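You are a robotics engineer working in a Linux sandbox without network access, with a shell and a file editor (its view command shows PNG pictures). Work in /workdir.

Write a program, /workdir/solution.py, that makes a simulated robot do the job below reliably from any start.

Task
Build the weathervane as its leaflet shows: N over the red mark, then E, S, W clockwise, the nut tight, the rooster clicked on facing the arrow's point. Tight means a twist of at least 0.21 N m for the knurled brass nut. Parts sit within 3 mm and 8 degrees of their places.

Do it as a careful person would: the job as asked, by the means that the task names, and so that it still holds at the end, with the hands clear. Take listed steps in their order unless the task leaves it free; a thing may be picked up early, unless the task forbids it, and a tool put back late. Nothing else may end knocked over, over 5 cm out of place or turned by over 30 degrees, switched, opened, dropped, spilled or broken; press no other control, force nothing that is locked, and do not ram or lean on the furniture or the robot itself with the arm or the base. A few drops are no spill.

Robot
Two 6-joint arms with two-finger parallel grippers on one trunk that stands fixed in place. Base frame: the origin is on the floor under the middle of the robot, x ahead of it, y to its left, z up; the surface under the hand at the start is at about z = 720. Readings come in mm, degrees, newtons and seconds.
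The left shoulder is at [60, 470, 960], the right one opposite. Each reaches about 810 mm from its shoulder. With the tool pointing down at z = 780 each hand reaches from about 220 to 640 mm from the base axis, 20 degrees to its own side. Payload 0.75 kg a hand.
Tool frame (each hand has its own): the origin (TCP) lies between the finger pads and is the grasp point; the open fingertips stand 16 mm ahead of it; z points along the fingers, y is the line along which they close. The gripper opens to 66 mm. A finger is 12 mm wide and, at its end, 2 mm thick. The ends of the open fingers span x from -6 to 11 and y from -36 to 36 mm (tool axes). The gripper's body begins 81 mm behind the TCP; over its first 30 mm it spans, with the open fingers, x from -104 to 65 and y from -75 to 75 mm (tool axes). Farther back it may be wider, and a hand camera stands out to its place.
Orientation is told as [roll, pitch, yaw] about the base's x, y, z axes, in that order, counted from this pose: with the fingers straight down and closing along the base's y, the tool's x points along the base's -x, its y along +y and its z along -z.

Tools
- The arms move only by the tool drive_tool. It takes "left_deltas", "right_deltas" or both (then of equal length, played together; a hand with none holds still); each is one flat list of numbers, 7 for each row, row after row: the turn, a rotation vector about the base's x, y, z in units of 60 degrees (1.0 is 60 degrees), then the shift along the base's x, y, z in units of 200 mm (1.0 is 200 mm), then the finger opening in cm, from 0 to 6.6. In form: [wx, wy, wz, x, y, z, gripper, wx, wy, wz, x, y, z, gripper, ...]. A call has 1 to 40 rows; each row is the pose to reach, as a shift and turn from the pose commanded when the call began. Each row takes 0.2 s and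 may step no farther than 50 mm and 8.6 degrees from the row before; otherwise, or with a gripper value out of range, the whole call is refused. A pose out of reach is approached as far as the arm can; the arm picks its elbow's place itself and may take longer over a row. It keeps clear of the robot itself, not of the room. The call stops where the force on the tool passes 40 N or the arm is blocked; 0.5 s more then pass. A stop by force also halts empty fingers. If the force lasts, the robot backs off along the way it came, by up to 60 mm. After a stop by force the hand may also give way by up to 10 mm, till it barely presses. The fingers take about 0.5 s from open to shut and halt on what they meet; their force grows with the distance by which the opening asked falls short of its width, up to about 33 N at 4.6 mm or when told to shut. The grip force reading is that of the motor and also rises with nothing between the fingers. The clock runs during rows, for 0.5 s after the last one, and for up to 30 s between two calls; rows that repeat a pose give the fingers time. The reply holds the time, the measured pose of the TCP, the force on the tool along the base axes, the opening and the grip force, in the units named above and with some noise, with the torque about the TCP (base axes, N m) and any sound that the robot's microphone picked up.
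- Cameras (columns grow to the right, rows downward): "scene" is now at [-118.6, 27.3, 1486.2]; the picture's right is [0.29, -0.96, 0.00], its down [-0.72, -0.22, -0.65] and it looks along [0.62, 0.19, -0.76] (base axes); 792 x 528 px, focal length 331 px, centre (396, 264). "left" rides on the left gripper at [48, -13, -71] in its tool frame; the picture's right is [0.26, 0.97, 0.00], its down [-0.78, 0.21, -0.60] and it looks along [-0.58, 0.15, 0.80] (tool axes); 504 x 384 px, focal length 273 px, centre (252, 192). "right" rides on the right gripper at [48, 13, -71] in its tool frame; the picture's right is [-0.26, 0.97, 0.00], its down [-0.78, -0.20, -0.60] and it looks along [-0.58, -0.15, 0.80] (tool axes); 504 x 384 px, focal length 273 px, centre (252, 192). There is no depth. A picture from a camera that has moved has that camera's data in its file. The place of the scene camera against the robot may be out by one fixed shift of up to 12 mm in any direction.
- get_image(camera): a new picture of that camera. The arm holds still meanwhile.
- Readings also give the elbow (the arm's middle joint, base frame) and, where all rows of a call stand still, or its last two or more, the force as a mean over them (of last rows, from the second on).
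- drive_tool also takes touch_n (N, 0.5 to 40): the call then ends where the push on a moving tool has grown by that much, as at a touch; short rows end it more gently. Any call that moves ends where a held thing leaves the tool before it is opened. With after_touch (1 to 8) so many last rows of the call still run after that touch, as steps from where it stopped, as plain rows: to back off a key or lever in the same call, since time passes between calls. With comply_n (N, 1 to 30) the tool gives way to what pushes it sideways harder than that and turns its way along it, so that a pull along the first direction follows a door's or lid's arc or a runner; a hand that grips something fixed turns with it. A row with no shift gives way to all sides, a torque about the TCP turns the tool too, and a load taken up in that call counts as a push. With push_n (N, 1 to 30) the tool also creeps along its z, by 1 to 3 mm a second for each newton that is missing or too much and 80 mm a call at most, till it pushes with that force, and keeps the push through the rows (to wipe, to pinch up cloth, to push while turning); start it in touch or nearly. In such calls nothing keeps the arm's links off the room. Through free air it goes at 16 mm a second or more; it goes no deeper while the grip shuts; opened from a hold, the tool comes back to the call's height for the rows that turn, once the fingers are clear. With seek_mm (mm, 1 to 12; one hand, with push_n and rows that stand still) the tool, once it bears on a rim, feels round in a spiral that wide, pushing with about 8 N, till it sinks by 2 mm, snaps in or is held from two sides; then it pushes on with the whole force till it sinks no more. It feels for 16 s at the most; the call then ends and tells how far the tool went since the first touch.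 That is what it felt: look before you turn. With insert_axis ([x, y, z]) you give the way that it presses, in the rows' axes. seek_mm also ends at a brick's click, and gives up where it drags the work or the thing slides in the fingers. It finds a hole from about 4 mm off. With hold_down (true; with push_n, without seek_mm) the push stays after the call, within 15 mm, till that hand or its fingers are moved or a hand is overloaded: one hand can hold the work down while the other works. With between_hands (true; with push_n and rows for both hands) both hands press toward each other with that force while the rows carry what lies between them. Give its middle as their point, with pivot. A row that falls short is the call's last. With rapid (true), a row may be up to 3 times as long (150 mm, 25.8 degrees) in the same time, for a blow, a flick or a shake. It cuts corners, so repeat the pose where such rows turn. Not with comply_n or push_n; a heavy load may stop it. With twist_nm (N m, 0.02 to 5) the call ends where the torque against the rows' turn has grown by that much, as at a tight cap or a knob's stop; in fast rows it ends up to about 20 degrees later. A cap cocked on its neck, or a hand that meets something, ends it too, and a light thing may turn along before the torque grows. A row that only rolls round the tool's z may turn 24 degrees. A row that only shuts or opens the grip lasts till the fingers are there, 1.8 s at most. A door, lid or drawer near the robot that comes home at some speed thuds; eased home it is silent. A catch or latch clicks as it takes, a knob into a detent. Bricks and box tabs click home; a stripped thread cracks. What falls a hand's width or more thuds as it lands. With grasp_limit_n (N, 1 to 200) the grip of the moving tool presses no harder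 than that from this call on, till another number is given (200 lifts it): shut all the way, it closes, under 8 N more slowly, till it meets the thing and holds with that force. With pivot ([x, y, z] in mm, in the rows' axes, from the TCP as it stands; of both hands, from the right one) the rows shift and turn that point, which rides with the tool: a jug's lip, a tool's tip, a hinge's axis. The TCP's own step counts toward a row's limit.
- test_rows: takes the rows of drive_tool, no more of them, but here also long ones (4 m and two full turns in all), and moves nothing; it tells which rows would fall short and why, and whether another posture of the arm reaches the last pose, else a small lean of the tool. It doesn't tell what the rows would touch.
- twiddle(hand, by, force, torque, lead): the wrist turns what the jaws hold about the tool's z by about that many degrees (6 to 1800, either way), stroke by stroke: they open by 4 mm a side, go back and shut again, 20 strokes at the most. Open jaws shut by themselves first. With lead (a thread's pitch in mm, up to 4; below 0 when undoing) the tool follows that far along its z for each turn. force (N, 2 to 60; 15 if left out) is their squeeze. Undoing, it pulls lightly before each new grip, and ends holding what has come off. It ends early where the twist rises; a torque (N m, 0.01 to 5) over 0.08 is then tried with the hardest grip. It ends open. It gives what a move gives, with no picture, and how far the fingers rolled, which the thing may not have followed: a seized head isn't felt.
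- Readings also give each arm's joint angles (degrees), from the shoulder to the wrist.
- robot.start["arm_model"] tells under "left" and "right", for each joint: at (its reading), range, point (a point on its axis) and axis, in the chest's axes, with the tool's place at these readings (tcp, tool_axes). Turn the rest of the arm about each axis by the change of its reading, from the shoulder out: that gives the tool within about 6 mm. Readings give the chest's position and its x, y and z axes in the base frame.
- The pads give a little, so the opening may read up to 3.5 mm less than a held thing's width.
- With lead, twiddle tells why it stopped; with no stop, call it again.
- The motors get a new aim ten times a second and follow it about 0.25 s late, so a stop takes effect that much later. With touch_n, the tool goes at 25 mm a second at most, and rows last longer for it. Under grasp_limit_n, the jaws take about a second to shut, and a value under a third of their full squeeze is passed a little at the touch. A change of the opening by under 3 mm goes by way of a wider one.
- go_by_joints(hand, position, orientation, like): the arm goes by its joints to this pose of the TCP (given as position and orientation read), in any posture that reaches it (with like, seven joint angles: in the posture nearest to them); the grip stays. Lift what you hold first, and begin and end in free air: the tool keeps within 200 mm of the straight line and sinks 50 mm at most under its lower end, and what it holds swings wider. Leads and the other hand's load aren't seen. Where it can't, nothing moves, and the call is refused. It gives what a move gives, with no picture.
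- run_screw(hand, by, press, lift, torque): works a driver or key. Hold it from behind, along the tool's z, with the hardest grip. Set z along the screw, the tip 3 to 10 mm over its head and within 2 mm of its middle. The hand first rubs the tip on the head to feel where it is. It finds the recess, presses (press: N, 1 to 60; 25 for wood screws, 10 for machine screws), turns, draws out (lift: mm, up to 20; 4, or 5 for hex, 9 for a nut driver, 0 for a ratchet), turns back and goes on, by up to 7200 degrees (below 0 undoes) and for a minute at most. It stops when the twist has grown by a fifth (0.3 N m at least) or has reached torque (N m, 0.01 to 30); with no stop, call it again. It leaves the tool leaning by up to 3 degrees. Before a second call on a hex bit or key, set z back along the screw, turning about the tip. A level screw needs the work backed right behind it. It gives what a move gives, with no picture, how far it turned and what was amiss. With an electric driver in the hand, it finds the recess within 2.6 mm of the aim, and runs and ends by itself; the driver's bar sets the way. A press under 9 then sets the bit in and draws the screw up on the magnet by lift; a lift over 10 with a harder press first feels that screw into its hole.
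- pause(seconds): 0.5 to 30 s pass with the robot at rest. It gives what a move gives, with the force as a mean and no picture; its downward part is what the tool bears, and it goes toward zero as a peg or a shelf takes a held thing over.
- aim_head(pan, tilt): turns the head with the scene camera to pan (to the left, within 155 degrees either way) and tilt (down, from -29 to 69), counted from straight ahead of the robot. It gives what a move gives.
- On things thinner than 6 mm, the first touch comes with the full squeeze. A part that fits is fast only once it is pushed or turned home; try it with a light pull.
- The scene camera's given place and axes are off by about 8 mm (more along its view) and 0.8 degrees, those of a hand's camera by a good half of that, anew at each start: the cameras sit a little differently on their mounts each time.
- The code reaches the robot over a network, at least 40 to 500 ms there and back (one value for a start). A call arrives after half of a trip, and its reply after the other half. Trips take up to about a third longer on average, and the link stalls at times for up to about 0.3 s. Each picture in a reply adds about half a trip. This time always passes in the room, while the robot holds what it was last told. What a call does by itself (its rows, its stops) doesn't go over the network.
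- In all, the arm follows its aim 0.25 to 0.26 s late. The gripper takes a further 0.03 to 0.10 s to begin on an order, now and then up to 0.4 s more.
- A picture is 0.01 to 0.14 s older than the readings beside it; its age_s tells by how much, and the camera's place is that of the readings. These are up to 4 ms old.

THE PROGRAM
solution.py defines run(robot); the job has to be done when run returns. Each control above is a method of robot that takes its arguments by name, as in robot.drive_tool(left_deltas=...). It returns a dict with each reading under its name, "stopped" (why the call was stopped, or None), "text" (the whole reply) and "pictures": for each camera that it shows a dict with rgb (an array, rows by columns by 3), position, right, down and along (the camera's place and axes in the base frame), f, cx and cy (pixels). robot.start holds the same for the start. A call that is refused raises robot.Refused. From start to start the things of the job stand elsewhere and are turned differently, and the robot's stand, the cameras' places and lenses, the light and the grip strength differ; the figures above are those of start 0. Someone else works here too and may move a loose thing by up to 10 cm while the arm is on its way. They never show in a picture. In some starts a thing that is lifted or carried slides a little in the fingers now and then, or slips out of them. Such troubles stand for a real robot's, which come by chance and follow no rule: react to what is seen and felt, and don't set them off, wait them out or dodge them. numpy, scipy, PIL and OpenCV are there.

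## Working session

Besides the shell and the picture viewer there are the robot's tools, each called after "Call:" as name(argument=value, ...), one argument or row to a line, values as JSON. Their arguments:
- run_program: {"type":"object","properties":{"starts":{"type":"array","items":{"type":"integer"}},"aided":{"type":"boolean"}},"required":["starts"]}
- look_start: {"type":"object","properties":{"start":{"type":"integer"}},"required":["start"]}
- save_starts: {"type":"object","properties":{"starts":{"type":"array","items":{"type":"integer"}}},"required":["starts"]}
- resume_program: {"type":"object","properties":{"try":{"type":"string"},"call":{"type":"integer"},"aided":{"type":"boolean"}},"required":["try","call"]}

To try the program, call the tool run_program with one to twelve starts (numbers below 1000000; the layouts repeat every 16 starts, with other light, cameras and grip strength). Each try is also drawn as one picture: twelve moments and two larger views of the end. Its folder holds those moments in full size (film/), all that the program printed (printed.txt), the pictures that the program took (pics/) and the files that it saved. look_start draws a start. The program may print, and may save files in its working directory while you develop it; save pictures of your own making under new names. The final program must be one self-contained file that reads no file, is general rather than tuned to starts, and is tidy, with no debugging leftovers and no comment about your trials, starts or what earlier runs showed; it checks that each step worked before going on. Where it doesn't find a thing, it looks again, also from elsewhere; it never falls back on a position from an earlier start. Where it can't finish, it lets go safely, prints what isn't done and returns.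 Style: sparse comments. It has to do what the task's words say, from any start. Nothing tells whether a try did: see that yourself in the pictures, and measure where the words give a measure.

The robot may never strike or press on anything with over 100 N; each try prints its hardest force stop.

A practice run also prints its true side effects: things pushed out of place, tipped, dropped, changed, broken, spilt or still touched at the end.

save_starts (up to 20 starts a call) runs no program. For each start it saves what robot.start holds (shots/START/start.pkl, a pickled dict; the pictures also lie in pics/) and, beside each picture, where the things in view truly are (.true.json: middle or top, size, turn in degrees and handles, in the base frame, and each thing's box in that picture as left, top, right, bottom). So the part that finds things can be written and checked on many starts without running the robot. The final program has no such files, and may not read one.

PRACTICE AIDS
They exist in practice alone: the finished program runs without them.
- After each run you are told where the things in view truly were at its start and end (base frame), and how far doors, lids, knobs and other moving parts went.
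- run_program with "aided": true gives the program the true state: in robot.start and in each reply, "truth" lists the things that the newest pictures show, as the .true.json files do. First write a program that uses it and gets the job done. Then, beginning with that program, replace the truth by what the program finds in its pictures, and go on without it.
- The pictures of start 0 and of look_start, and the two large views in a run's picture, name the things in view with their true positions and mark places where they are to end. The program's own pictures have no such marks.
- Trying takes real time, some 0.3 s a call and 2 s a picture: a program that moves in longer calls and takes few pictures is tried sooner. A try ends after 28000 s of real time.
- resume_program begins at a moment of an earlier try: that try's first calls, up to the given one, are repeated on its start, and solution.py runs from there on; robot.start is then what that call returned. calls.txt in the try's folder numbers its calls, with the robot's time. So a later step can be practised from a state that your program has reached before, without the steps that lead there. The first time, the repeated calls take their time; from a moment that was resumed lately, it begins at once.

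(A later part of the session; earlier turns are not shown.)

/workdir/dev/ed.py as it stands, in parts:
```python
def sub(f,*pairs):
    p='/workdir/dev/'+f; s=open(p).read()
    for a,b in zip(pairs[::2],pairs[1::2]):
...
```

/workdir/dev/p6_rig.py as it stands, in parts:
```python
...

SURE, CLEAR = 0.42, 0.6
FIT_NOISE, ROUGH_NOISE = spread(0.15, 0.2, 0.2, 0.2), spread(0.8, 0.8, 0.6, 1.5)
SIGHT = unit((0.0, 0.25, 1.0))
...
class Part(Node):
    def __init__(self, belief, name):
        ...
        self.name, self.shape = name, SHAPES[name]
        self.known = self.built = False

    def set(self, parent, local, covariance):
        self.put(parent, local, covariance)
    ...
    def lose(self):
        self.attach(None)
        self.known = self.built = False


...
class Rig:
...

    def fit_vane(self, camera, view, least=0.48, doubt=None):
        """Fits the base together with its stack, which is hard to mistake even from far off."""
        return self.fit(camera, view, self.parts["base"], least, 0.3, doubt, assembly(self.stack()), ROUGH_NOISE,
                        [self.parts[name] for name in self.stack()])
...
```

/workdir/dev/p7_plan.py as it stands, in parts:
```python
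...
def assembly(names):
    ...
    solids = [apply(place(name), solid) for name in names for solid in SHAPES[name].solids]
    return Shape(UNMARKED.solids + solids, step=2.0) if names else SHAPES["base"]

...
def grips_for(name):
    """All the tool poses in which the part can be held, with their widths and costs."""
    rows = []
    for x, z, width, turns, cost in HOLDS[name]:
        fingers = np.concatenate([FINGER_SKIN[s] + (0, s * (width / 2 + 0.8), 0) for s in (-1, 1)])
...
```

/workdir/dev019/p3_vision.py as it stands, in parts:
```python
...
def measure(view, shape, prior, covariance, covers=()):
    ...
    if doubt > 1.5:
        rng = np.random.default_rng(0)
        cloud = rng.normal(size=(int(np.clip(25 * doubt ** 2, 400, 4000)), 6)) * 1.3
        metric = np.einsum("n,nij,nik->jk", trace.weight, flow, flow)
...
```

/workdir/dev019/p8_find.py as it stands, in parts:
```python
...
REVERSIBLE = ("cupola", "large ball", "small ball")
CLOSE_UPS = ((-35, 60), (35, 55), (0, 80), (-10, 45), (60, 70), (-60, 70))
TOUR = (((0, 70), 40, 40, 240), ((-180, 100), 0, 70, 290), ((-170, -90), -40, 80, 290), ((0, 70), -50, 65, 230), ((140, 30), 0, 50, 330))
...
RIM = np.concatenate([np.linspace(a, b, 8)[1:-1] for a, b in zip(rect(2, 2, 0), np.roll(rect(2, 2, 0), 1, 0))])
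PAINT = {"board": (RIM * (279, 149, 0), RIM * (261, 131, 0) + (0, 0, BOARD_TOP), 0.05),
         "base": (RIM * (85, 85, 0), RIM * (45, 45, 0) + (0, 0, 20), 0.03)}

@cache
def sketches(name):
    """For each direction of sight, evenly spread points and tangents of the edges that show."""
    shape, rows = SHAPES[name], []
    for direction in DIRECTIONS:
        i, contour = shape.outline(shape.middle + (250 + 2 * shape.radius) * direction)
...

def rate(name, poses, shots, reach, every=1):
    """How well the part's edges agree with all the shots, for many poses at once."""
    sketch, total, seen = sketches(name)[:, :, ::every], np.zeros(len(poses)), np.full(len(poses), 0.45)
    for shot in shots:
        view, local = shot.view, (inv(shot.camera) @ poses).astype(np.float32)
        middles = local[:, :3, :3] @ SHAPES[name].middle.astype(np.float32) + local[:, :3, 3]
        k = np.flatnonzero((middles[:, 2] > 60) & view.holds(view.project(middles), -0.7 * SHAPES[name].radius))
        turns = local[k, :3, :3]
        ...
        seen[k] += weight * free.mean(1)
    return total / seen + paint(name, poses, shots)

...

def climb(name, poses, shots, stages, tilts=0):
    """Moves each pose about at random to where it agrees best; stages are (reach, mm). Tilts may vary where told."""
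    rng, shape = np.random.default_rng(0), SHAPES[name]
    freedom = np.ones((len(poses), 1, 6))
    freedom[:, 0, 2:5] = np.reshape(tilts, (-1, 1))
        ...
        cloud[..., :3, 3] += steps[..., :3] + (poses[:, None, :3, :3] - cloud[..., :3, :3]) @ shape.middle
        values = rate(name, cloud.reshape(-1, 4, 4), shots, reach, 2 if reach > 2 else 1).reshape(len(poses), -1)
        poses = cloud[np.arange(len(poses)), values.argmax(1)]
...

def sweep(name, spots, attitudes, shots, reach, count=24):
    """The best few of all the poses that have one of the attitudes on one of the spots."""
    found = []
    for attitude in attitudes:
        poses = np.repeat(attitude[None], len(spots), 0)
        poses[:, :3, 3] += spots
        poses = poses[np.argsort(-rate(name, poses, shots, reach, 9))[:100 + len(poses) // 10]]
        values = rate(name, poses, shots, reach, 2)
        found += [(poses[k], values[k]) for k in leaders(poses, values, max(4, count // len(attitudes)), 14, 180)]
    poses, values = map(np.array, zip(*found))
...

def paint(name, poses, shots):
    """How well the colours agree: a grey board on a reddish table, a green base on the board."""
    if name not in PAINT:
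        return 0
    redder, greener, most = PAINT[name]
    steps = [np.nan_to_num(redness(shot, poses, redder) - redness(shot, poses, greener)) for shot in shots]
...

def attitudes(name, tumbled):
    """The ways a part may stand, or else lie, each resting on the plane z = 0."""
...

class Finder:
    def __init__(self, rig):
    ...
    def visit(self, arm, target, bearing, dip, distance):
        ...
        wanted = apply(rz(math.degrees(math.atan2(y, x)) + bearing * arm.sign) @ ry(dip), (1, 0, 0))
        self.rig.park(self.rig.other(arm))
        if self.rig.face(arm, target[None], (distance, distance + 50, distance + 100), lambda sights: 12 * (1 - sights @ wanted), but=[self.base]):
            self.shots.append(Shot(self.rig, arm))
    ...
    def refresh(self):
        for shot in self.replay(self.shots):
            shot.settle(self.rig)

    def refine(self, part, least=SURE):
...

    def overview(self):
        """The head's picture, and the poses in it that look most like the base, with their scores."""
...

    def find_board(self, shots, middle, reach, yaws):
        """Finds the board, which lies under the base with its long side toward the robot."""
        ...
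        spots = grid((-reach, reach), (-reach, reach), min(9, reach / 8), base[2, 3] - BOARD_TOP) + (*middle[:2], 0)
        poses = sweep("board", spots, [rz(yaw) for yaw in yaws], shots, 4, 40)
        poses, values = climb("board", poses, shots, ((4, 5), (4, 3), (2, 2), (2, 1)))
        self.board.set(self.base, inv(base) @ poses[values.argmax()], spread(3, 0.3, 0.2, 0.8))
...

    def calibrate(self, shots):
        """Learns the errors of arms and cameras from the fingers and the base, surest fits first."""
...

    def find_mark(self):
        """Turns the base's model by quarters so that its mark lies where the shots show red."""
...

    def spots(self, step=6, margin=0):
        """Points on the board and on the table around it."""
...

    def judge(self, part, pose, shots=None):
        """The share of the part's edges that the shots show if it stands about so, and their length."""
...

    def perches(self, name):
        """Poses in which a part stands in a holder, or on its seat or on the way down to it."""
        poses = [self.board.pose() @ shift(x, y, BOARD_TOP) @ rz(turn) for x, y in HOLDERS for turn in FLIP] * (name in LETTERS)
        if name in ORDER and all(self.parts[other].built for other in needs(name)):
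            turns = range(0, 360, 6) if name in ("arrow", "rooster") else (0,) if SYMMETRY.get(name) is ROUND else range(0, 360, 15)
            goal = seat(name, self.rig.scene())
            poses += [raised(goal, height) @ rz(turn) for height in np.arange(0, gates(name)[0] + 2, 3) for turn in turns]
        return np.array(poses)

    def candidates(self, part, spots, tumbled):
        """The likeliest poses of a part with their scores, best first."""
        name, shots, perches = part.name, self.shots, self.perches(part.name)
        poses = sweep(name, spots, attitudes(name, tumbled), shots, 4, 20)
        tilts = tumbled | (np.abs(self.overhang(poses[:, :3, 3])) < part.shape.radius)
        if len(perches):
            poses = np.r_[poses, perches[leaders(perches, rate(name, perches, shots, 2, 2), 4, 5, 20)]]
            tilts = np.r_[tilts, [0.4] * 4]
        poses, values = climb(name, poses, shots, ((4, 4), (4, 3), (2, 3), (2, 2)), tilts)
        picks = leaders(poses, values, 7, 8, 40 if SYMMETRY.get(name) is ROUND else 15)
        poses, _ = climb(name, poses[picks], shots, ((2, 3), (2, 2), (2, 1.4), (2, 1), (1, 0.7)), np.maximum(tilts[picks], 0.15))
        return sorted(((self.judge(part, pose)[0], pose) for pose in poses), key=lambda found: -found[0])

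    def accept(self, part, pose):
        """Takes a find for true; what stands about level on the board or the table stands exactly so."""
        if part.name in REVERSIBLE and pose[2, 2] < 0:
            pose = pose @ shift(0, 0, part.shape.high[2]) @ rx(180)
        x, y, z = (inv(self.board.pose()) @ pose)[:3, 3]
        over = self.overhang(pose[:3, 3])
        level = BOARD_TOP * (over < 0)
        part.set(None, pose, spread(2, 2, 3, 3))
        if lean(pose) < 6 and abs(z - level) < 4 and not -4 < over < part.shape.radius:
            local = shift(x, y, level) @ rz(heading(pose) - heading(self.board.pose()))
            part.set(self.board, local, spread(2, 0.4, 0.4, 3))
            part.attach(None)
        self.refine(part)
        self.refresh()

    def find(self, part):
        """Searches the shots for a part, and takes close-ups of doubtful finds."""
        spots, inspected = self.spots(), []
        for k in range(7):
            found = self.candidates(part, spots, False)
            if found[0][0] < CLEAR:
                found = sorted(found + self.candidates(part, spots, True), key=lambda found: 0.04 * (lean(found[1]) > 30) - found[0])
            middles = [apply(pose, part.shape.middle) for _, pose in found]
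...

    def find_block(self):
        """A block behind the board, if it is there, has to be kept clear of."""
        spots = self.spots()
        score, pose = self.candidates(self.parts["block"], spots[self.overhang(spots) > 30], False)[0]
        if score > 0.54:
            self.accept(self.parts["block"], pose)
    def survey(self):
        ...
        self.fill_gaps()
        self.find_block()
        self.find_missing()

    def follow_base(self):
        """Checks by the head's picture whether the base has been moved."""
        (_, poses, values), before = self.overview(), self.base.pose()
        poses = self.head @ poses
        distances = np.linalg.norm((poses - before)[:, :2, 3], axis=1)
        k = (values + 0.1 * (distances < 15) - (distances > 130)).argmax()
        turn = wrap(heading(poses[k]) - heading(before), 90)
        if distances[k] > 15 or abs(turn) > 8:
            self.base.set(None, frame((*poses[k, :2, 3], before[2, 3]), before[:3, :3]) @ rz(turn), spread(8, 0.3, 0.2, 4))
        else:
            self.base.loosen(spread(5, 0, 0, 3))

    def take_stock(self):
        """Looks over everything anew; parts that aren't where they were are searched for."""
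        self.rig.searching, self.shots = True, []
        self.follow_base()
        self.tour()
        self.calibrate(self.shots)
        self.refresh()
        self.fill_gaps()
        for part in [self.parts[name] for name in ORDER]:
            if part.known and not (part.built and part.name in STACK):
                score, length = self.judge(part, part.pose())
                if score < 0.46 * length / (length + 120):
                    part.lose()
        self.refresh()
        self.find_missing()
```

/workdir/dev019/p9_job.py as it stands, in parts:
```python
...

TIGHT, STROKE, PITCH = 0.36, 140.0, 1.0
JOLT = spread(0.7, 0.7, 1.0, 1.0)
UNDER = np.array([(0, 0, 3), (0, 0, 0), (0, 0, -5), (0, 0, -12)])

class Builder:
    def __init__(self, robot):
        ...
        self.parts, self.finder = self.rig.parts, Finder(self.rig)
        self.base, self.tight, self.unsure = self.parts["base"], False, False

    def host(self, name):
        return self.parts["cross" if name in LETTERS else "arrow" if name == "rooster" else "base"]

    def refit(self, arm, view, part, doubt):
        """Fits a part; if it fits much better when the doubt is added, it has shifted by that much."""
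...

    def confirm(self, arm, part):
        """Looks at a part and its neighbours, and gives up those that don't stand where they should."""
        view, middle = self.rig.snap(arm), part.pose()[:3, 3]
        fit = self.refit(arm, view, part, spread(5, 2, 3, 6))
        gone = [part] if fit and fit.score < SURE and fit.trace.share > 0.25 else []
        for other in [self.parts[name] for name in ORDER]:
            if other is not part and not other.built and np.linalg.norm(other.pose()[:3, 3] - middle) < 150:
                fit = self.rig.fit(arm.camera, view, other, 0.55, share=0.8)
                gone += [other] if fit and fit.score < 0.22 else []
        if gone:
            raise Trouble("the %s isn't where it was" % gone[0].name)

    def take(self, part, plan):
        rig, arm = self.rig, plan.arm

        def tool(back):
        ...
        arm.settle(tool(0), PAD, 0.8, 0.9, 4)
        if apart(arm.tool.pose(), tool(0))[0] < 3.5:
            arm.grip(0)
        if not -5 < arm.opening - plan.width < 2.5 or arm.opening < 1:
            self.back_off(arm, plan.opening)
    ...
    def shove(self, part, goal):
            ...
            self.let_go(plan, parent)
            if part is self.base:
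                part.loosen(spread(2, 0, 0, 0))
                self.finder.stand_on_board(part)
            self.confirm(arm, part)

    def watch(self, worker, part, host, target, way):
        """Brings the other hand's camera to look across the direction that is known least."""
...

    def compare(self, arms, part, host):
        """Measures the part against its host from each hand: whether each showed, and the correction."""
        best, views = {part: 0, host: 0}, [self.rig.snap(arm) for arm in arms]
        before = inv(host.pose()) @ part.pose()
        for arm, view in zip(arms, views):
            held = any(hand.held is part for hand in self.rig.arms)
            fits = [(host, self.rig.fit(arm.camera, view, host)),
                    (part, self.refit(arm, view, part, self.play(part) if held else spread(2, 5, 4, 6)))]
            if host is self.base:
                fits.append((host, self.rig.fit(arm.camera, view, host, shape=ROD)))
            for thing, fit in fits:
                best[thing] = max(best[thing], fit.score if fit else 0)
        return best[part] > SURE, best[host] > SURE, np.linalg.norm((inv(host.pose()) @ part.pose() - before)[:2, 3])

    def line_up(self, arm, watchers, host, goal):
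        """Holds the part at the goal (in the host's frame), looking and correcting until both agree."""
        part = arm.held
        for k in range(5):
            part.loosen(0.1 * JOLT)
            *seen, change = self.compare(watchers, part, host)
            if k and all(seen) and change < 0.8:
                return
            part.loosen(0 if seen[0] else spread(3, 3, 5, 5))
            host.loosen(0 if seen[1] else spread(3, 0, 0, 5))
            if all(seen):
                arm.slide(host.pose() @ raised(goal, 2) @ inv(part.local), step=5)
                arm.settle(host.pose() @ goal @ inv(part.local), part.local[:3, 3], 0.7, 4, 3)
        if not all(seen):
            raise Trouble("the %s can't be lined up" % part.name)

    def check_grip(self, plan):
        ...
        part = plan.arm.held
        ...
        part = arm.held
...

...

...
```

```bash
cd /workdir; cat > /tmp/e3.py <<'E'
import sys; sys.path.insert(0,'/workdir/dev')
from ed import *
sub('p7_plan.py','step=2.0) if names else SHAPES["base"]','step=2.0) if names else UNMARKED')
sub('p6_rig.py',
'self.known = self.built = False\n\n    def set(','self.known = self.built = self.lost = False\n\n    def set(',
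'''        self.attach(None)
        self.known = self.built = False
''','''        self.attach(None)
        self.known, self.built, self.lost = False, False, True
''',
'def fit_vane(self, camera, view, least=0.48, doubt=None):','def fit_vane(self, camera, view, least=0.5, share=0.3, doubt=None):',
'least, 0.3, doubt, assembly','least, share, doubt, assembly')
sub('p8_find.py',
'SURE, CLEAR = 0.42, 0.6\n','',
'''PAINT = {"board": (''','''PAINT = {SHAPES["board"]: (''','''         "base": (RIM''','''         UNMARKED: (RIM''',
'def sketches(name):','def sketches(shape):','    shape, rows = SHAPES[name], []\n','    rows = []\n',
'def rate(name, poses','def rate(shape, poses','''"""How well the part's edges agree''','''"""How well the shape's edges agree''',
'sketches(name)[:, :, ::every]','sketches(shape)[:, :, ::every]',
'@ SHAPES[name].middle.astype','@ shape.middle.astype','-0.7 * SHAPES[name].radius','-0.7 * shape.radius',
'seen + paint(name, poses','seen + paint(shape, poses',
'def climb(name, poses','def climb(shape, poses','    rng, shape = np.random.default_rng(0), SHAPES[name]\n','    rng = np.random.default_rng(0)\n',
'values = rate(name, cloud','values = rate(shape, cloud',
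'def sweep(name, spots, attitudes, shots, reach, count=24):','def sweep(shape, spots, rests, shots, reach, count=24):',
'''    for attitude in attitudes:
        poses = np.repeat(attitude[None]''','''    for rest in rests:
        poses = np.repeat(rest[None]''','count // len(attitudes)','count // len(rests)',
'np.argsort(-rate(name, poses','np.argsort(-rate(shape, poses','values = rate(name, poses, shots, reach, 2)','values = rate(shape, poses, shots, reach, 2)',
'def paint(name, poses','def paint(shape, poses','if name not in PAINT','if shape not in PAINT','= PAINT[name]','= PAINT[shape]',
'sweep("board", spots','sweep(self.board.shape, spots','climb("board", poses','climb(self.board.shape, poses',
'''        for shot in self.replay(self.shots):
            self.rig.fit(shot.arm.camera, shot.view, part, least, share=0.3)
''','''        for shot in self.replay(self.shots):
            self.rig.fit(shot.arm.camera, shot.view, part, least, 0.3)
''')
cut('p8_find.py','def attitudes(name, tumbled)','class Finder','')
cut('p8_find.py','    def overview(self)','    def find_board','''    def overview(self, spots):
        """The head's picture, and the poses in it that look most like the base with its stack."""
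        for arm in self.rig.arms:
            self.rig.park(arm)
        shot = Shot(self.rig)
        shot.settle(self.rig, False)
        return shot, sweep(assembly(self.rig.stack()), spots, [rz(yaw) for yaw in range(0, 90, 7)], [shot], 2)

    def spot_base(self):
        for pan, tilt in ((0, 52), (25, 55), (-20, 55), (10, 62)):
            shot, poses = self.overview(grid((250, 700), (-300, 400), 7, TABLE + BOARD_TOP))
            poses, values = climb(UNMARKED, poses, [shot], DISTANT)
            if values.max() > 0.5:
                return shot, poses[values.argmax()]
            self.rig.call("aim_head", pan=pan, tilt=tilt)
        raise Trouble("the base is nowhere to be seen")

''')
sub('p8_find.py','CLOSE_UPS = ','DISTANT = ((2, 5), (2, 3), (1, 2), (1, 1.5))\nCLOSE_UPS = ')
cut('p8_find.py','    def calibrate(self','    def find_mark','''    def surest_first(self, shots, fit):
        """Takes in the best fits first, as they guide the others; returns the shots that gave one."""
        left = list(shots)
        for least, share in ((0.7, 0.7), (0.66, 0.6), (0.62, 0.5), (0.56, 0.3)):
            for shot in self.replay(left):
                found = fit(shot.arm.camera, shot.view, least=least, share=share)
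                if found and found.score > least:
                    left.remove(shot)
        return [shot for shot in shots if shot not in left]

    def calibrate(self, shots):
        """Learns the errors of arms and cameras from the fingers and the base."""
        for shot in self.replay(shots):
            self.rig.fit_fingers(shot.arm, shot.view)
        return self.surest_first(shots, partial(self.rig.fit, part=self.base, shape=UNMARKED))

    def relocate(self):
        """Fits the base and the board anew in the shots, as either may have slid."""
        self.base.loosen(spread(4, 0, 0, 5))
        self.board.loosen(spread(5, 0, 0, 1.2))
        self.surest_first(self.shots, self.rig.fit_vane)
        self.refine(self.base, 0.5)
        for shot in self.replay(self.shots):
            self.rig.fit(shot.arm.camera, shot.view, self.board, 0.5, doubt=spread(12, 0, 0, 3))
        self.refresh()

    def glance(self):
        """Looks from both hands where the base and the board now are."""
        self.shots = []
        for arm in self.rig.arms:
            self.visit(arm, apply(self.base.pose(), (0, 0, 20)), 0, 60, 330)
        self.relocate()
        self.shots = []

''')
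cut('p8_find.py','    def spots(self','    def judge','''    def spots(self, step=6, margin=0, ramp=18):
        """Points on the board, on the base's slab and on the table around them."""
        spots = apply(self.board.pose(), grid((-330 - margin, 345 + margin), (-190 - margin, 280 + margin), step, 0))
        spots[:, 2] += np.interp(self.overhang(spots), (0, ramp), (BOARD_TOP, 0))
        spots[:, 2] += 20 * (np.abs(apply(inv(self.base.pose()), spots)[:, :2]).max(1) < 57)
        return spots

''')
cut('p8_find.py','    def perches(self','    def find_block','''    def perches(self, name):
        """Poses in which a part stands in a holder, or on its seat or on the way down to it."""
        poses = list(holder_poses(self.board.pose())) * (name in LETTERS)
        if name in ORDER and all(self.parts[other].built for other in needs(name)):
            turns = range(0, 360, 6) if name in ("arrow", "rooster") else (0,) if SYMMETRY.get(name) is ROUND else range(0, 360, 15)
            goal = seat(name, self.rig.scene())
            poses += [raised(goal, height) @ rz(turn) for height in np.arange(0, gates(name)[0] + 2, 3) for turn in turns]
        return np.array(poses)

    def sharpen(self, part, poses, tilts):
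        """The poses, each moved to where it agrees best, with their scores; none may lie within another part."""
        poses, _ = climb(part.shape, poses, self.shots, ((2, 3), (2, 2), (2, 1.4), (2, 1), (1, 0.7)), tilts)
        others = [self.parts[name] for name in ORDER if self.parts[name].known and not self.parts[name].built]

        def taken(pose):
            return any(other.shape.contains(apply(inv(other.pose()) @ pose, part.shape.middles), 2).mean() > 0.3 for other in others)

        return [(0.0 if taken(pose) else self.judge(part, pose)[0], pose) for pose in poses]

    def candidates(self, part, spots, tumbled):
        """The likeliest poses of a part that stands, or else has tumbled, on one of the spots."""
        shape, shots, perches = part.shape, self.shots, self.perches(part.name)
        round_ = SYMMETRY.get(part.name) is ROUND
        rests = attitudes(part.name, TUMBLES[part.name] if tumbled else (0,), min(30 if round_ else 15, 700 / shape.radius))
        poses = sweep(shape, spots, rests, shots, 4, 20)
        tilts = tumbled | part.lost | (np.abs(self.overhang(poses[:, :3, 3])) < shape.radius)
        if len(perches) and not tumbled:
            poses = np.r_[poses, perches[leaders(perches, rate(shape, perches, shots, 2, 2), 4, 5, 20)]]
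            tilts = np.r_[tilts, [0.4] * 4]
        poses, values = climb(shape, poses, shots, ((4, 4), (4, 3), (2, 3), (2, 2)), tilts)
        picks = leaders(poses, values, 7, 8, 40 if round_ else 15)
        return self.sharpen(part, poses[picks], np.maximum(tilts[picks], 0.15))

    def levelled(self, part, pose):
        """If the part rests about flat on the board or the table: its exact pose there and its doubt, else None."""
        middle, local = apply(pose, part.shape.middle), inv(self.board.pose()) @ pose
        over = self.overhang(middle)
        for tilt in (0, 90, -90) if part.name in LETTERS else (0,):
            flat = rz(heading(local @ rx(-tilt))) @ rx(tilt)
            flat[:2, 3] = (apply(local, part.shape.middle) - apply(flat, part.shape.middle))[:2]
            flat[2, 3] = BOARD_TOP * (over < 0) - apply(flat, part.shape.corners)[:, 2].min()
            distance, angle = apart(flat @ frame(part.shape.middle), local @ frame(part.shape.middle))
            if angle < 6 + 3 * bool(tilt) and distance < 4 and not -4 < over < part.shape.radius:
                return flat, adjoint(rx(-tilt)) @ spread(2, 0.4, 0.4, 3) @ adjoint(rx(-tilt)).T
        return None

    def accept(self, part, pose):
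        """Takes a find for true; what lies on the board slides with it."""
        if part.name in REVERSIBLE and pose[2, 2] < 0:
            pose = pose @ shift(0, 0, part.shape.high[2]) @ rx(180)
        flat = self.levelled(part, pose)
        part.set(*(self.board, *flat) if flat else (None, pose, spread(2, 2, 3, 3)))
        part.attach(self.board if self.overhang(pose[:3, 3]) < 0 and pose[2, 3] < TABLE + 60 else None)
        self.refine(part)
        self.refresh()

    def find(self, part):
        """Searches the shots for a part, a lost one first near its last place, and takes close-ups of doubtful finds."""
        last, found, inspected = part.pose(), [], []

        def merit(find):
            score, pose = find
            distance, angle = apart(pose, last) if part.lost else (0, 0)
            return score - 0.04 * (lean(pose) > 30) - 0.06 * (distance > 300) + 0.04 * (part.lost and distance < 15 and angle < 30)

        for k in range(7):
            found = self.sharpen(part, np.array([pose for _, pose in found[:5]]), 0.6) if found else []
            for tumbled in (False, True):
                if max(map(merit, found), default=0) < (0.55 if k else CLEAR):
                    spots = self.spots(ramp=4 if tumbled else 18)
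                    near = np.linalg.norm(spots[:, :2] - last[:2, 3], axis=1) < 150
                    found += self.candidates(part, spots[near] if part.lost and k < 3 and near.any() else spots, tumbled)
            found.sort(key=merit, reverse=True)
            middles = [apply(pose, part.shape.middle) for _, pose in found]
            fresh = [middle for middle in middles if all(np.linalg.norm(middle - other) > 30 for other in inspected)]
            score, pose = found[0]
            looked = not fresh or fresh[0] is not middles[0]
            plain = part.name not in LETTERS and self.levelled(part, pose)
            if max(score, merit(found[0])) > (0.52 if looked else CLEAR if plain else 0.68) and merit(found[0]) > 0.47:
                return self.accept(part, pose)
            inspected.append(fresh[0] if fresh and k % 3 != 2 else middles[0])
            self.inspect(inspected[-1])
        raise Trouble("the %s is nowhere to be seen" % part.name)

    def read_letters(self, shots):
        """Assigns letters to the holders as the shots show them; they are likelier to face the robot."""
        letters, poses = [self.parts[name] for name in LETTERS], holder_poses(np.eye(4))
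        for letter in letters:
            letter.known = False
        self.refresh()
        scores = np.array([[self.judge(letter, self.board.pose() @ pose, shots)[0] for pose in poses] for letter in letters])
        scores = scores.reshape(4, 4, 2) + (0.02, 0)
        for i, k in zip(*linear_sum_assignment(-scores.max(2))):
            if scores[i, k].max() > 0.36:
                letters[i].set(self.board, poses[2 * k + scores[i, k].argmax()], spread(0.8, 0.3, 1.5, 2))
        self.refresh()

    def find_letters(self):
        """Reads the letters in the holders from the front."""
        middle, count = apply(self.board.pose(), (*np.mean(HOLDERS, 0), 42)), len(self.shots)
        arm = self.nearer_arm(middle)
        x, y, _ = middle - arm.origin[:3, 3]
        front = wrap(heading(self.board.pose()) + 90 - math.degrees(math.atan2(y, x))) * arm.sign
        for aside, turn in ((-35, 15), (35, -15), (0, 0)):
            self.visit(arm, middle + aside * self.board.pose()[:3, 0], front + turn, 40, 180)
        self.read_letters(self.shots[count:] or self.shots)
        for name in LETTERS:
            if self.parts[name].known:
                self.refine(self.parts[name])

    def missing(self):
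        return [self.parts[name] for name in (*SEARCH, *LETTERS) if not self.parts[name].known]

''')
sub('p8_find.py','''        score, pose = self.candidates(self.parts["block"], spots[self.overhang(spots) > 30], False)[0]
''','''        score, pose = max(self.candidates(self.parts["block"], spots[self.overhang(spots) > 30], False), key=lambda found: found[0])
''')
cut('p8_find.py','        self.find_block()\n',None,'''        self.find_block()
        self.read_letters(self.shots)
        for name in SEARCH:
            with suppress(Trouble):
                self.find(self.parts[name])
        rig.searching = bool(self.missing())
        self.find_letters()
        self.shots = []

    def follow_base(self):
        """Checks by the head's picture whether the base has been moved."""
        before = self.base.pose()
        x, y, z = (inv(self.head) @ before)[:3, 3]
        shot, poses = self.overview(grid((x - 120, x + 121), (y - 120, y + 121), 6, z))
        poses, values = climb(assembly(self.rig.stack()), np.r_[poses, [inv(self.head) @ before]], [shot], DISTANT)
        best = self.head @ poses[values.argmax()]
        if values.max() > values[-1] + 0.1:
            turn = wrap(heading(best) - heading(before), 90)
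            self.base.put(None, frame((*best[:2, 3], before[2, 3]), before[:3, :3]) @ rz(turn), spread(7, 0.3, 0.2, 3))

    def absent(self, part, least):
        """Whether the shots show the part's place well enough, and too few of its edges there."""
        score, length = self.judge(part, part.pose())
        return length > 60 and score < least * length / (length + 120)

    def take_stock(self):
        """Looks over everything anew; parts that aren't where they were are searched for."""
        self.rig.searching, self.shots = True, []
        self.follow_base()
        self.tour()
        self.relocate()
        for part in [self.parts[name] for name in ORDER]:
            if part.known and not (part.built and part.name in STACK) and self.absent(part, 0.36 if part.built else 0.44):
                part.lose()
        self.refresh()
        for part in self.missing():
            self.find(part)
        self.rig.searching, self.shots = False, []
''')
sub('p8_find.py','''        for k in range(7):
            found = self.sharpen''','''        for k in range(7):
            if k == 1 and part.lost:
                self.fill_gaps()
            found = self.sharpen''')

cut('p9_job.py','    def refit(self','    def take(self','''    def confirm(self, arm, part):
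        """Looks at a part and its neighbours, and gives up those that don't stand where they should."""
        view, middle = self.rig.snap(arm), part.pose()[:3, 3]
        fit = self.rig.fit(arm.camera, view, part, doubt=spread(5, 2, 3, 6))
        gone = [part] if fit and fit.score < SURE and fit.trace.share > 0.25 else []
        for other in [self.parts[name] for name in ORDER]:
            if other is not part and not other.built and np.linalg.norm(other.pose()[:3, 3] - middle) < 150:
                fit = self.rig.fit(arm.camera, view, other, 0.55, 0.8)
                gone += [other] if fit and fit.score < 0.22 else []
        for other in set(gone) - {self.base}:
            other.lose()
        if gone:
            raise Trouble("the %s isn't where it was" % gone[0].name)

''')
sub('p9_job.py',
'''        if apart(arm.tool.pose(), tool(0))[0] < 3.5:
            arm.grip(0)
''','''        if apart(arm.tool.pose(), tool(0))[0] < 5.5:
            if part.name in LETTERS and lean(part.pose()) > 70:
                arm.slide(raised(tool(0), -2.5), step=1, free=False)
            arm.grip(0)
''',
'''            if part is self.base:
                part.loosen(spread(2, 0, 0, 0))
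                self.finder.stand_on_board(part)
            self.confirm(arm, part)
''','''            if part is self.base:
                self.finder.stand_on_board(part)
                self.finder.glance()
            else:
                self.confirm(arm, part)
''')
cut('p9_job.py','    def compare(self','    def check_grip','''    def compare(self, arms, part, host):
        """Measures the part against its host from each hand: the best scores of both, and the correction."""
        rig, best = self.rig, {part: 0, host: 0}
        views, before = [rig.snap(arm) for arm in arms], inv(host.pose()) @ part.pose()
        doubt = self.play(part) if any(arm.held is part for arm in rig.arms) else spread(2, 5, 4, 6)
        for arm, view in zip(arms, views):
            rig.fit_vane(arm.camera, view, doubt=WANDER)
        for arm, view in zip(arms, views):
            fits = [(host, rig.fit(arm.camera, view, host, 0.48, doubt=SWING if host.name == "arrow" else None)),
                    (part, rig.fit(arm.camera, view, part, doubt=doubt))]
            if host is self.base:
                fits.append((host, rig.fit(arm.camera, view, host, 0.48, shape=ROD)))
            for thing, fit in fits:
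                best[thing] = max(best[thing], fit.score if fit else 0)
        return best[part], best[host], np.linalg.norm((inv(host.pose()) @ part.pose() - before)[:2, 3])

    def line_up(self, arm, watchers, host, goal):
        """Holds the part at the goal (in the host's frame), looking and correcting until both agree."""
        part = arm.held
        for k in range(5):
            part.loosen(0.1 * JOLT)
            *scores, change = self.compare(watchers, part, host)
            seen = scores[0] > 0.45, scores[1] > 0.5
            if k and all(seen) and change < 0.8:
                return
            part.loosen(0 if seen[0] else spread(3, 3, 5, 5))
            (self.base if host.name == "cross" else host).loosen(0 if seen[1] else spread(3, 0, 0, 5))
            if all(seen):
                arm.slide(host.pose() @ raised(goal, 2) @ inv(part.local), step=5)
                arm.settle(host.pose() @ goal @ inv(part.local), part.local[:3, 3], 0.7, 4, 3)
        if not all(seen):
            raise Trouble("the %s can't be lined up" % part.name)

''')
sub('p9_job.py',
'JOLT = spread(0.7, 0.7, 1.0, 1.0)\n','JOLT, WANDER, SWING = spread(0.7, 0.7, 1.0, 1.0), spread(4, 0, 0, 7), spread(0.7, 0.3, 2.5, 12)\n',
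'''                arm.press(4, seek_mm=3)
''','''                arm.press(4, seek_mm=3)
                self.base.loosen(spread(1.5, 0, 0, 1.5))
''',
'''            if over() < 1.5:
                return True
        return over() < 3
''','''            if over() < 1.5 and part.name not in LETTERS:
                return True
        return -4.2 < over() < 3
''',
'''"""Lowers the held part through each gate to the goal; tells whether it got there."""''','''"""Lowers the held part through each gate to the goal; tells whether it came to bear there."""''',
'''"""Carries the held part over its seat, threads it on and lets go."""''','''"""Carries the held part over its seat, threads it on and lets go; tells whether it shows there."""''',
'''                return self.compare(watchers, part, host)
''','''                part.put(host, goal, spread(0.7, 0.6, 3, 6) if part.name == "arrow" else spread(0.5, 0.5, 1, 3))
                return self.compare(watchers, part, host)[0] > 0.36
''',
'''    def set_down(self, plan):
        arm, part = plan.arm, plan.arm.held
''','''    def set_down(self, plan):
        arm, part = plan.arm, plan.arm.held
        if part.name in LETTERS and lean(plan.goal) < 25:
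            self.insert(plan, self.parts["board"], [TAB])
            return
''',
'''        self.let_go(plan, None)
        self.confirm(arm, part)
''','''        self.let_go(plan, self.parts["board"])
        self.confirm(arm, part)
''',
'''        self.refit(plan.arm, self.rig.snap(plan.arm), part, self.play(part))
''','''        self.rig.fit(plan.arm.camera, self.rig.snap(plan.arm), part, doubt=self.play(part))
''',
'''        return aside < 3 and -3.5 < over < 3 + (NUT_LOOSE - STACK["nut"]) * (name == "nut") and turn < 7
''','''        return aside < 3.5 and -3.5 < over < 3.5 + (NUT_LOOSE - STACK["nut"]) * (name == "nut") and turn < (12 if name == "nut" else 8)
''',
'[gate - rest for gate in gates(name)])[0] or not','[gate - rest for gate in gates(name)]) or not',
'''            if plan and part.name in LETTERS:
                self.insert(plan, self.parts["board"], [TAB])
            elif plan:
                self.set_down(plan)
''','''            if plan:
                self.set_down(plan)
''')
cut('p9_job.py','    def tighten(self','    def prepare(self','''    def tighten(self):
        """Turns the nut down in strokes of the wrist, with the tool upright over the rod."""
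        rig, base, nut = self.rig, self.base, self.parts["nut"]
        height = (inv(base.pose()) @ nut.pose())[2, 3]

        def posture(arm, over):
            q = arm.solve([over_nut(base.pose(), height + over, turn) for turn in ROUND])
            return q[np.nan_to_num(np.abs(q[:, 5] + STROKE), nan=999).argmin()]

        def look(arms):
            nut.put(base, shift(0, 0, height), spread(0.3, 0.7, 0.3, 15))
            base.loosen(spread(1, 0, 0, 1.5))
            self.compare(arms, nut, base)

        arm = min(rig.arms, key=lambda arm: strain(posture(arm, 35)))
        rig.park(rig.other(arm))
        arm.asked = 42
        rig.travel(arm, posture(arm, 35))
        look([arm])
        watchers = self.watch(arm, nut, base, apply(nut.pose(), (0, 0, 7)), [posture(arm, 0)])
        arm.slide(arm.frames(posture(arm, 14))[6], step=5)
        twists = []
        for _ in range(13):
            look(watchers)
            arm.settle(arm.frames(posture(arm, 0))[6], (0, 0, PAD[2]), 0.5, 1.2, 5)
            arm.grip(0)
            if not 22.5 < arm.opening < 30:
                self.back_off(arm, 42)
                raise Trouble("the fingers didn't get the nut")
            turned, twist = self.stroke(arm)
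            arm.relax()
            arm.grip(42)
            height = max(STACK["nut"], height - turned / 360 * PITCH)
            twists += [twist] * (twist > 0.2)
            if twist > FIRM or len(twists) == 3:
                break
            arm.swing([np.r_[arm.q[:5], -STROKE]])
        arm.slide(raised(arm.tool.pose(), 30))
        look(watchers)
        self.tight = max(twists, default=0) > TIGHT and self.offset("nut")[1] < 3.5
        self.tightenings += 1
        if not self.tight:
            raise Trouble("the nut isn't tight")

    def stroke(self, arm):
        """One turn of the wrist; where the twist rises, it goes on in small steps. Gives the turn and the twist read."""
        start, readings, twist = arm.q[5], [0.0], 0.0
        if not arm.follow([np.r_[arm.q[:5], roll] for roll in np.arange(start + 7, STROKE, 7)], free=False, twist_nm=0.2):
            posture = arm.q
            for roll in np.arange(posture[5] + 4, min(posture[5] + 35, HIGH[5]), 2.5):
                arm.follow([np.r_[posture[:5], roll]], free=False, hold=3)
                readings.append(arm.reply[arm.side + "_moment"][2])
                twist = max(twist, np.mean(readings[-2:]))
                if twist > FIRM + 0.02:
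                    break
        return arm.q[5] - start, twist

''')
sub('p9_job.py',
'TIGHT, STROKE, PITCH = 0.36, 140.0, 1.0\n','''# twists as read, with about 0.07 N m of the wrist's friction in them
TIGHT, FIRM = 0.3, 0.34
STROKE, PITCH = 140.0, 1.0
''',
'''self.base, self.tight, self.unsure = self.parts["base"], False, False
''','''self.base, self.tight, self.tightenings, self.unsure = self.parts["base"], False, 0, False
''')
cut('p9_job.py','    def clear_hands(self',None,'''    def clear_hands(self):
        """Empties the hands and draws them back, upward first, as things may not be where they were."""
        for arm in self.rig.arms:
            with suppress(Trouble):
                if arm.held:
                    self.unload(arm)
        self.rig.searching = True
        for arm in self.rig.arms:
            try:
                self.rig.park(arm)
            except Trouble:
                self.rig.searching = False
                with suppress(Trouble):
                    self.back_off(arm, min(OPEN, arm.opening + 10))
                    self.rig.park(arm)

    def attempt(self, step, tries=5):
        """Does a step; after any trouble, empties the hands, looks over everything and tries again."""
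        for k in range(tries):
            try:
                if self.unsure or self.finder.missing():
                    self.clear_hands()
                    self.finder.take_stock()
                    self.unsure = False
                return step()
            except Trouble as trouble:
                self.unsure = True
                print("Setback:", trouble)
                if k == tries - 1:
                    raise

    def review(self):
        """Looks at the finished vane from both sides, and takes back what doesn't sit right."""
        finder = self.finder
        for arm, (height, bearing) in product(self.rig.arms, ((230, -30), (170, 30))):
            finder.visit(arm, apply(self.base.pose(), (0, 0, height)), bearing, 30, 240)
        finder.relocate()
        self.parts["arrow"].loosen(0.2 * SWING)
        for name in ["cross", *LETTERS, "arrow", "rooster"]:
            finder.refine(self.parts[name], 0.5)
        finder.refresh()
        for name in ["rooster", "arrow", *LETTERS]:
            if finder.absent(self.parts[name], 0.33):
                self.parts[name].lose()
        finder.shots = []

    def remaining(self):
        """What is still to do, in its order: words for it, and the step (None where there is no more to try)."""
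        steps = [("the %s isn't on" % name, partial(self.mount, name)) for name in STACK if not self.parts[name].built]
        steps += [("the nut isn't known to be tight", self.tighten if self.tightenings < 2 else None)] * (not self.tight)
        steps += [("the %s isn't in its slot" % name, self.mount_letter) for name in LETTERS if not self.parts[name].built]
        if not self.parts["arrow"].built:
            steps += [("the arrow isn't on", partial(self.mount, "arrow"))]
        elif abs(wrap(heading(self.parts["arrow"].pose()) - heading(self.base.pose()))) > 5.5:
            steps += [("the arrow doesn't point west", self.point_arrow if self.pointings < 4 else None)]
        return steps + [("the rooster isn't on", partial(self.mount, "rooster"))] * (not self.parts["rooster"].built)

    def pending(self):
        return [step for _, step in self.remaining() if step]

    def next_step(self):
        for step in self.pending()[:1]:
            step()

    def start(self):
        try:
            self.finder.survey()
        except Trouble as trouble:
            print("Setback:", trouble)
            self.clear_hands()
            self.__init__(self.rig.robot)
            self.finder.survey()

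    def steps(self):
        yield self.start
        yield self.prepare_if_possible
        for _ in range(3):
            for _ in range(25):
                if self.pending():
                    yield partial(self.attempt, self.next_step)
            yield partial(self.attempt, self.review)
            if not self.pending():
                break

    def prepare_if_possible(self):
        with suppress(Trouble):
            self.attempt(self.prepare, tries=4)
''')
sub('p9_job.py','''    def point_arrow(self):
''','''    def point_arrow(self):
        self.pointings += 1
''','''self.base, self.tight, self.tightenings, self.unsure = self.parts["base"], False, 0, False
''','''self.base, self.tight, self.unsure = self.parts["base"], False, False
        self.tightenings = self.pointings = 0
''')
cut('p9_job.py','    def start(self)','    def steps(self)','')
sub('p9_job.py','        yield self.start\n','        yield self.finder.survey\n')
sub('p8_find.py','''        self.rig.park(self.rig.other(arm))
        if self.rig.face(''','''        with suppress(Trouble):
            self.rig.park(self.rig.other(arm))
        if self.rig.face(''')
E
python3 /tmp/e3.py; cat dev/t4.py dev/dl.py
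```

```text
from fake import *
def ds(p): return 'NONE' if not p else '%s%d w%.0f x%.0f(%.1f)'%(p.arm.side[0].upper(),round(180-lean(p.grip)),p.width,apply(p.grip,PAD)[0],p.cost)
if __name__=='__main__':
  for st in eval(sys.argv[1]):
    rig=offline(st); sc=rig.scene(); t0=time.time()
    S=choose_sites(rig,sc); site=S[0]; t1=time.time()
    p=mounting(rig,'arrow',foreseen(sc,site,'arrow')); r=mounting(rig,'rooster',foreseen(sc,site,'rooster'))
    print(st,site[:2,3].round(),round(heading(site)),'arrow',ds(p),p and round(wrap(heading(p.goal)-heading(site))),'rooster',ds(r),'%.0f %.0f'%(t1-t0,time.time()-t1),flush=True)
import glob,os,pickle,sys
_D=os.path.dirname(os.path.abspath(__file__))
for _f in sorted(glob.glob(_D+'/p[0-9]*_*.py')): exec(compile(open(_f).read(),_f,'exec'))
from mont import mont
np.set_printoptions(precision=2,suppress=True,linewidth=170)
def draw(view,items,scale=3,crop=None,flip=True,gamma=1.0):
    im=cv2.resize((255*(view.rgb/255.)**gamma).astype(np.uint8),None,fx=scale,fy=scale,interpolation=cv2.INTER_CUBIC)
    for it in items:
        shape,pose=it[:2]; cov=it[2] if len(it)>2 else (); col=it[3] if len(it)>3 else (0,255,0)
        t=Trace(view,shape,pose,cov,5000)
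        if not len(t.points): continue
        for p in (view.project(apply(pose,t.points))+.5)*scale-.5: cv2.circle(im,(int(p[0]*16),int(p[1]*16)),10,col,-1,cv2.LINE_AA,4)
    if flip: im=im[::-1,::-1]
    if crop: im=im[crop[1]*scale:crop[3]*scale,crop[0]*scale:crop[2]*scale]
    return np.ascontiguousarray(im)
def rectify(view,pose,o,ex,ey,xr,yr,s=6,gamma=0.8,gridstep=10):
    xs=np.arange(xr[0],xr[1],1/s); ys=np.arange(yr[1],yr[0],-1/s)
    P=np.array(o,float)+xs[None,:,None]*np.array(ex,float)+ys[:,None,None]*np.array(ey,float)
    px=view.project(apply(pose,P)).astype(np.float32)
    im=cv2.remap((255*(view.rgb/255.)**gamma).astype(np.uint8),px[...,0],px[...,1],cv2.INTER_CUBIC); ov=im.copy()
    for x in range(int(np.ceil(xr[0]/gridstep))*gridstep,int(xr[1]),gridstep):
        c=int(round((x-xr[0])*s)); cv2.line(ov,(c,0),(c,9999),(0,255,255)); cv2.putText(im,str(x),(c+2,12),0,.42,(255,255,255)); cv2.putText(ov,str(x),(c+2,12),0,.42,(255,255,255))
    for y in range(int(np.ceil(yr[0]/gridstep))*gridstep,int(yr[1]),gridstep):
        c=int(round((yr[1]-y)*s)); cv2.line(ov,(0,c),(9999,c),(0,255,255)); cv2.putText(im,str(y),(2,c-2),0,.42,(255,255,255)); cv2.putText(ov,str(y),(2,c-2),0,.42,(255,255,255))
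    return cv2.addWeighted(im,.65,ov,.35,0)
NAMES={'weathervane base':'base','louvred cupola':'cupola','copper roof':'roof','large copper ball':'large ball','compass cross':'cross','small copper ball':'small ball','north letter':'N','east letter':'E','south letter':'S','west letter':'W','vane arrow':'arrow','knurled brass nut':'nut','painted rooster':'rooster','grey parts board':'board'}
def truth_poses(things):
    return {NAMES[t['name']]:shift(*t['centre'][:2],t['foot_top_z'][0])@rz(t['yaw']) for t in things if t['name'] in NAMES and t['tilt']<2}
def start_truth(s):
    import json
    return truth_poses(json.load(open(f'/workdir/shots/{s%16}/pics/000_scene.true.json'))['things'])
def tpose(t):
    k=NAMES[t['name']]; z=t['foot_top_z'][0] if t['tilt']<2 else t['centre'][2]-t['size'][2]/2
    return shift(*t['centre'][:2],z)@rz(t['yaw'])@shift(6.5*(k=='rooster'),0,0)
```

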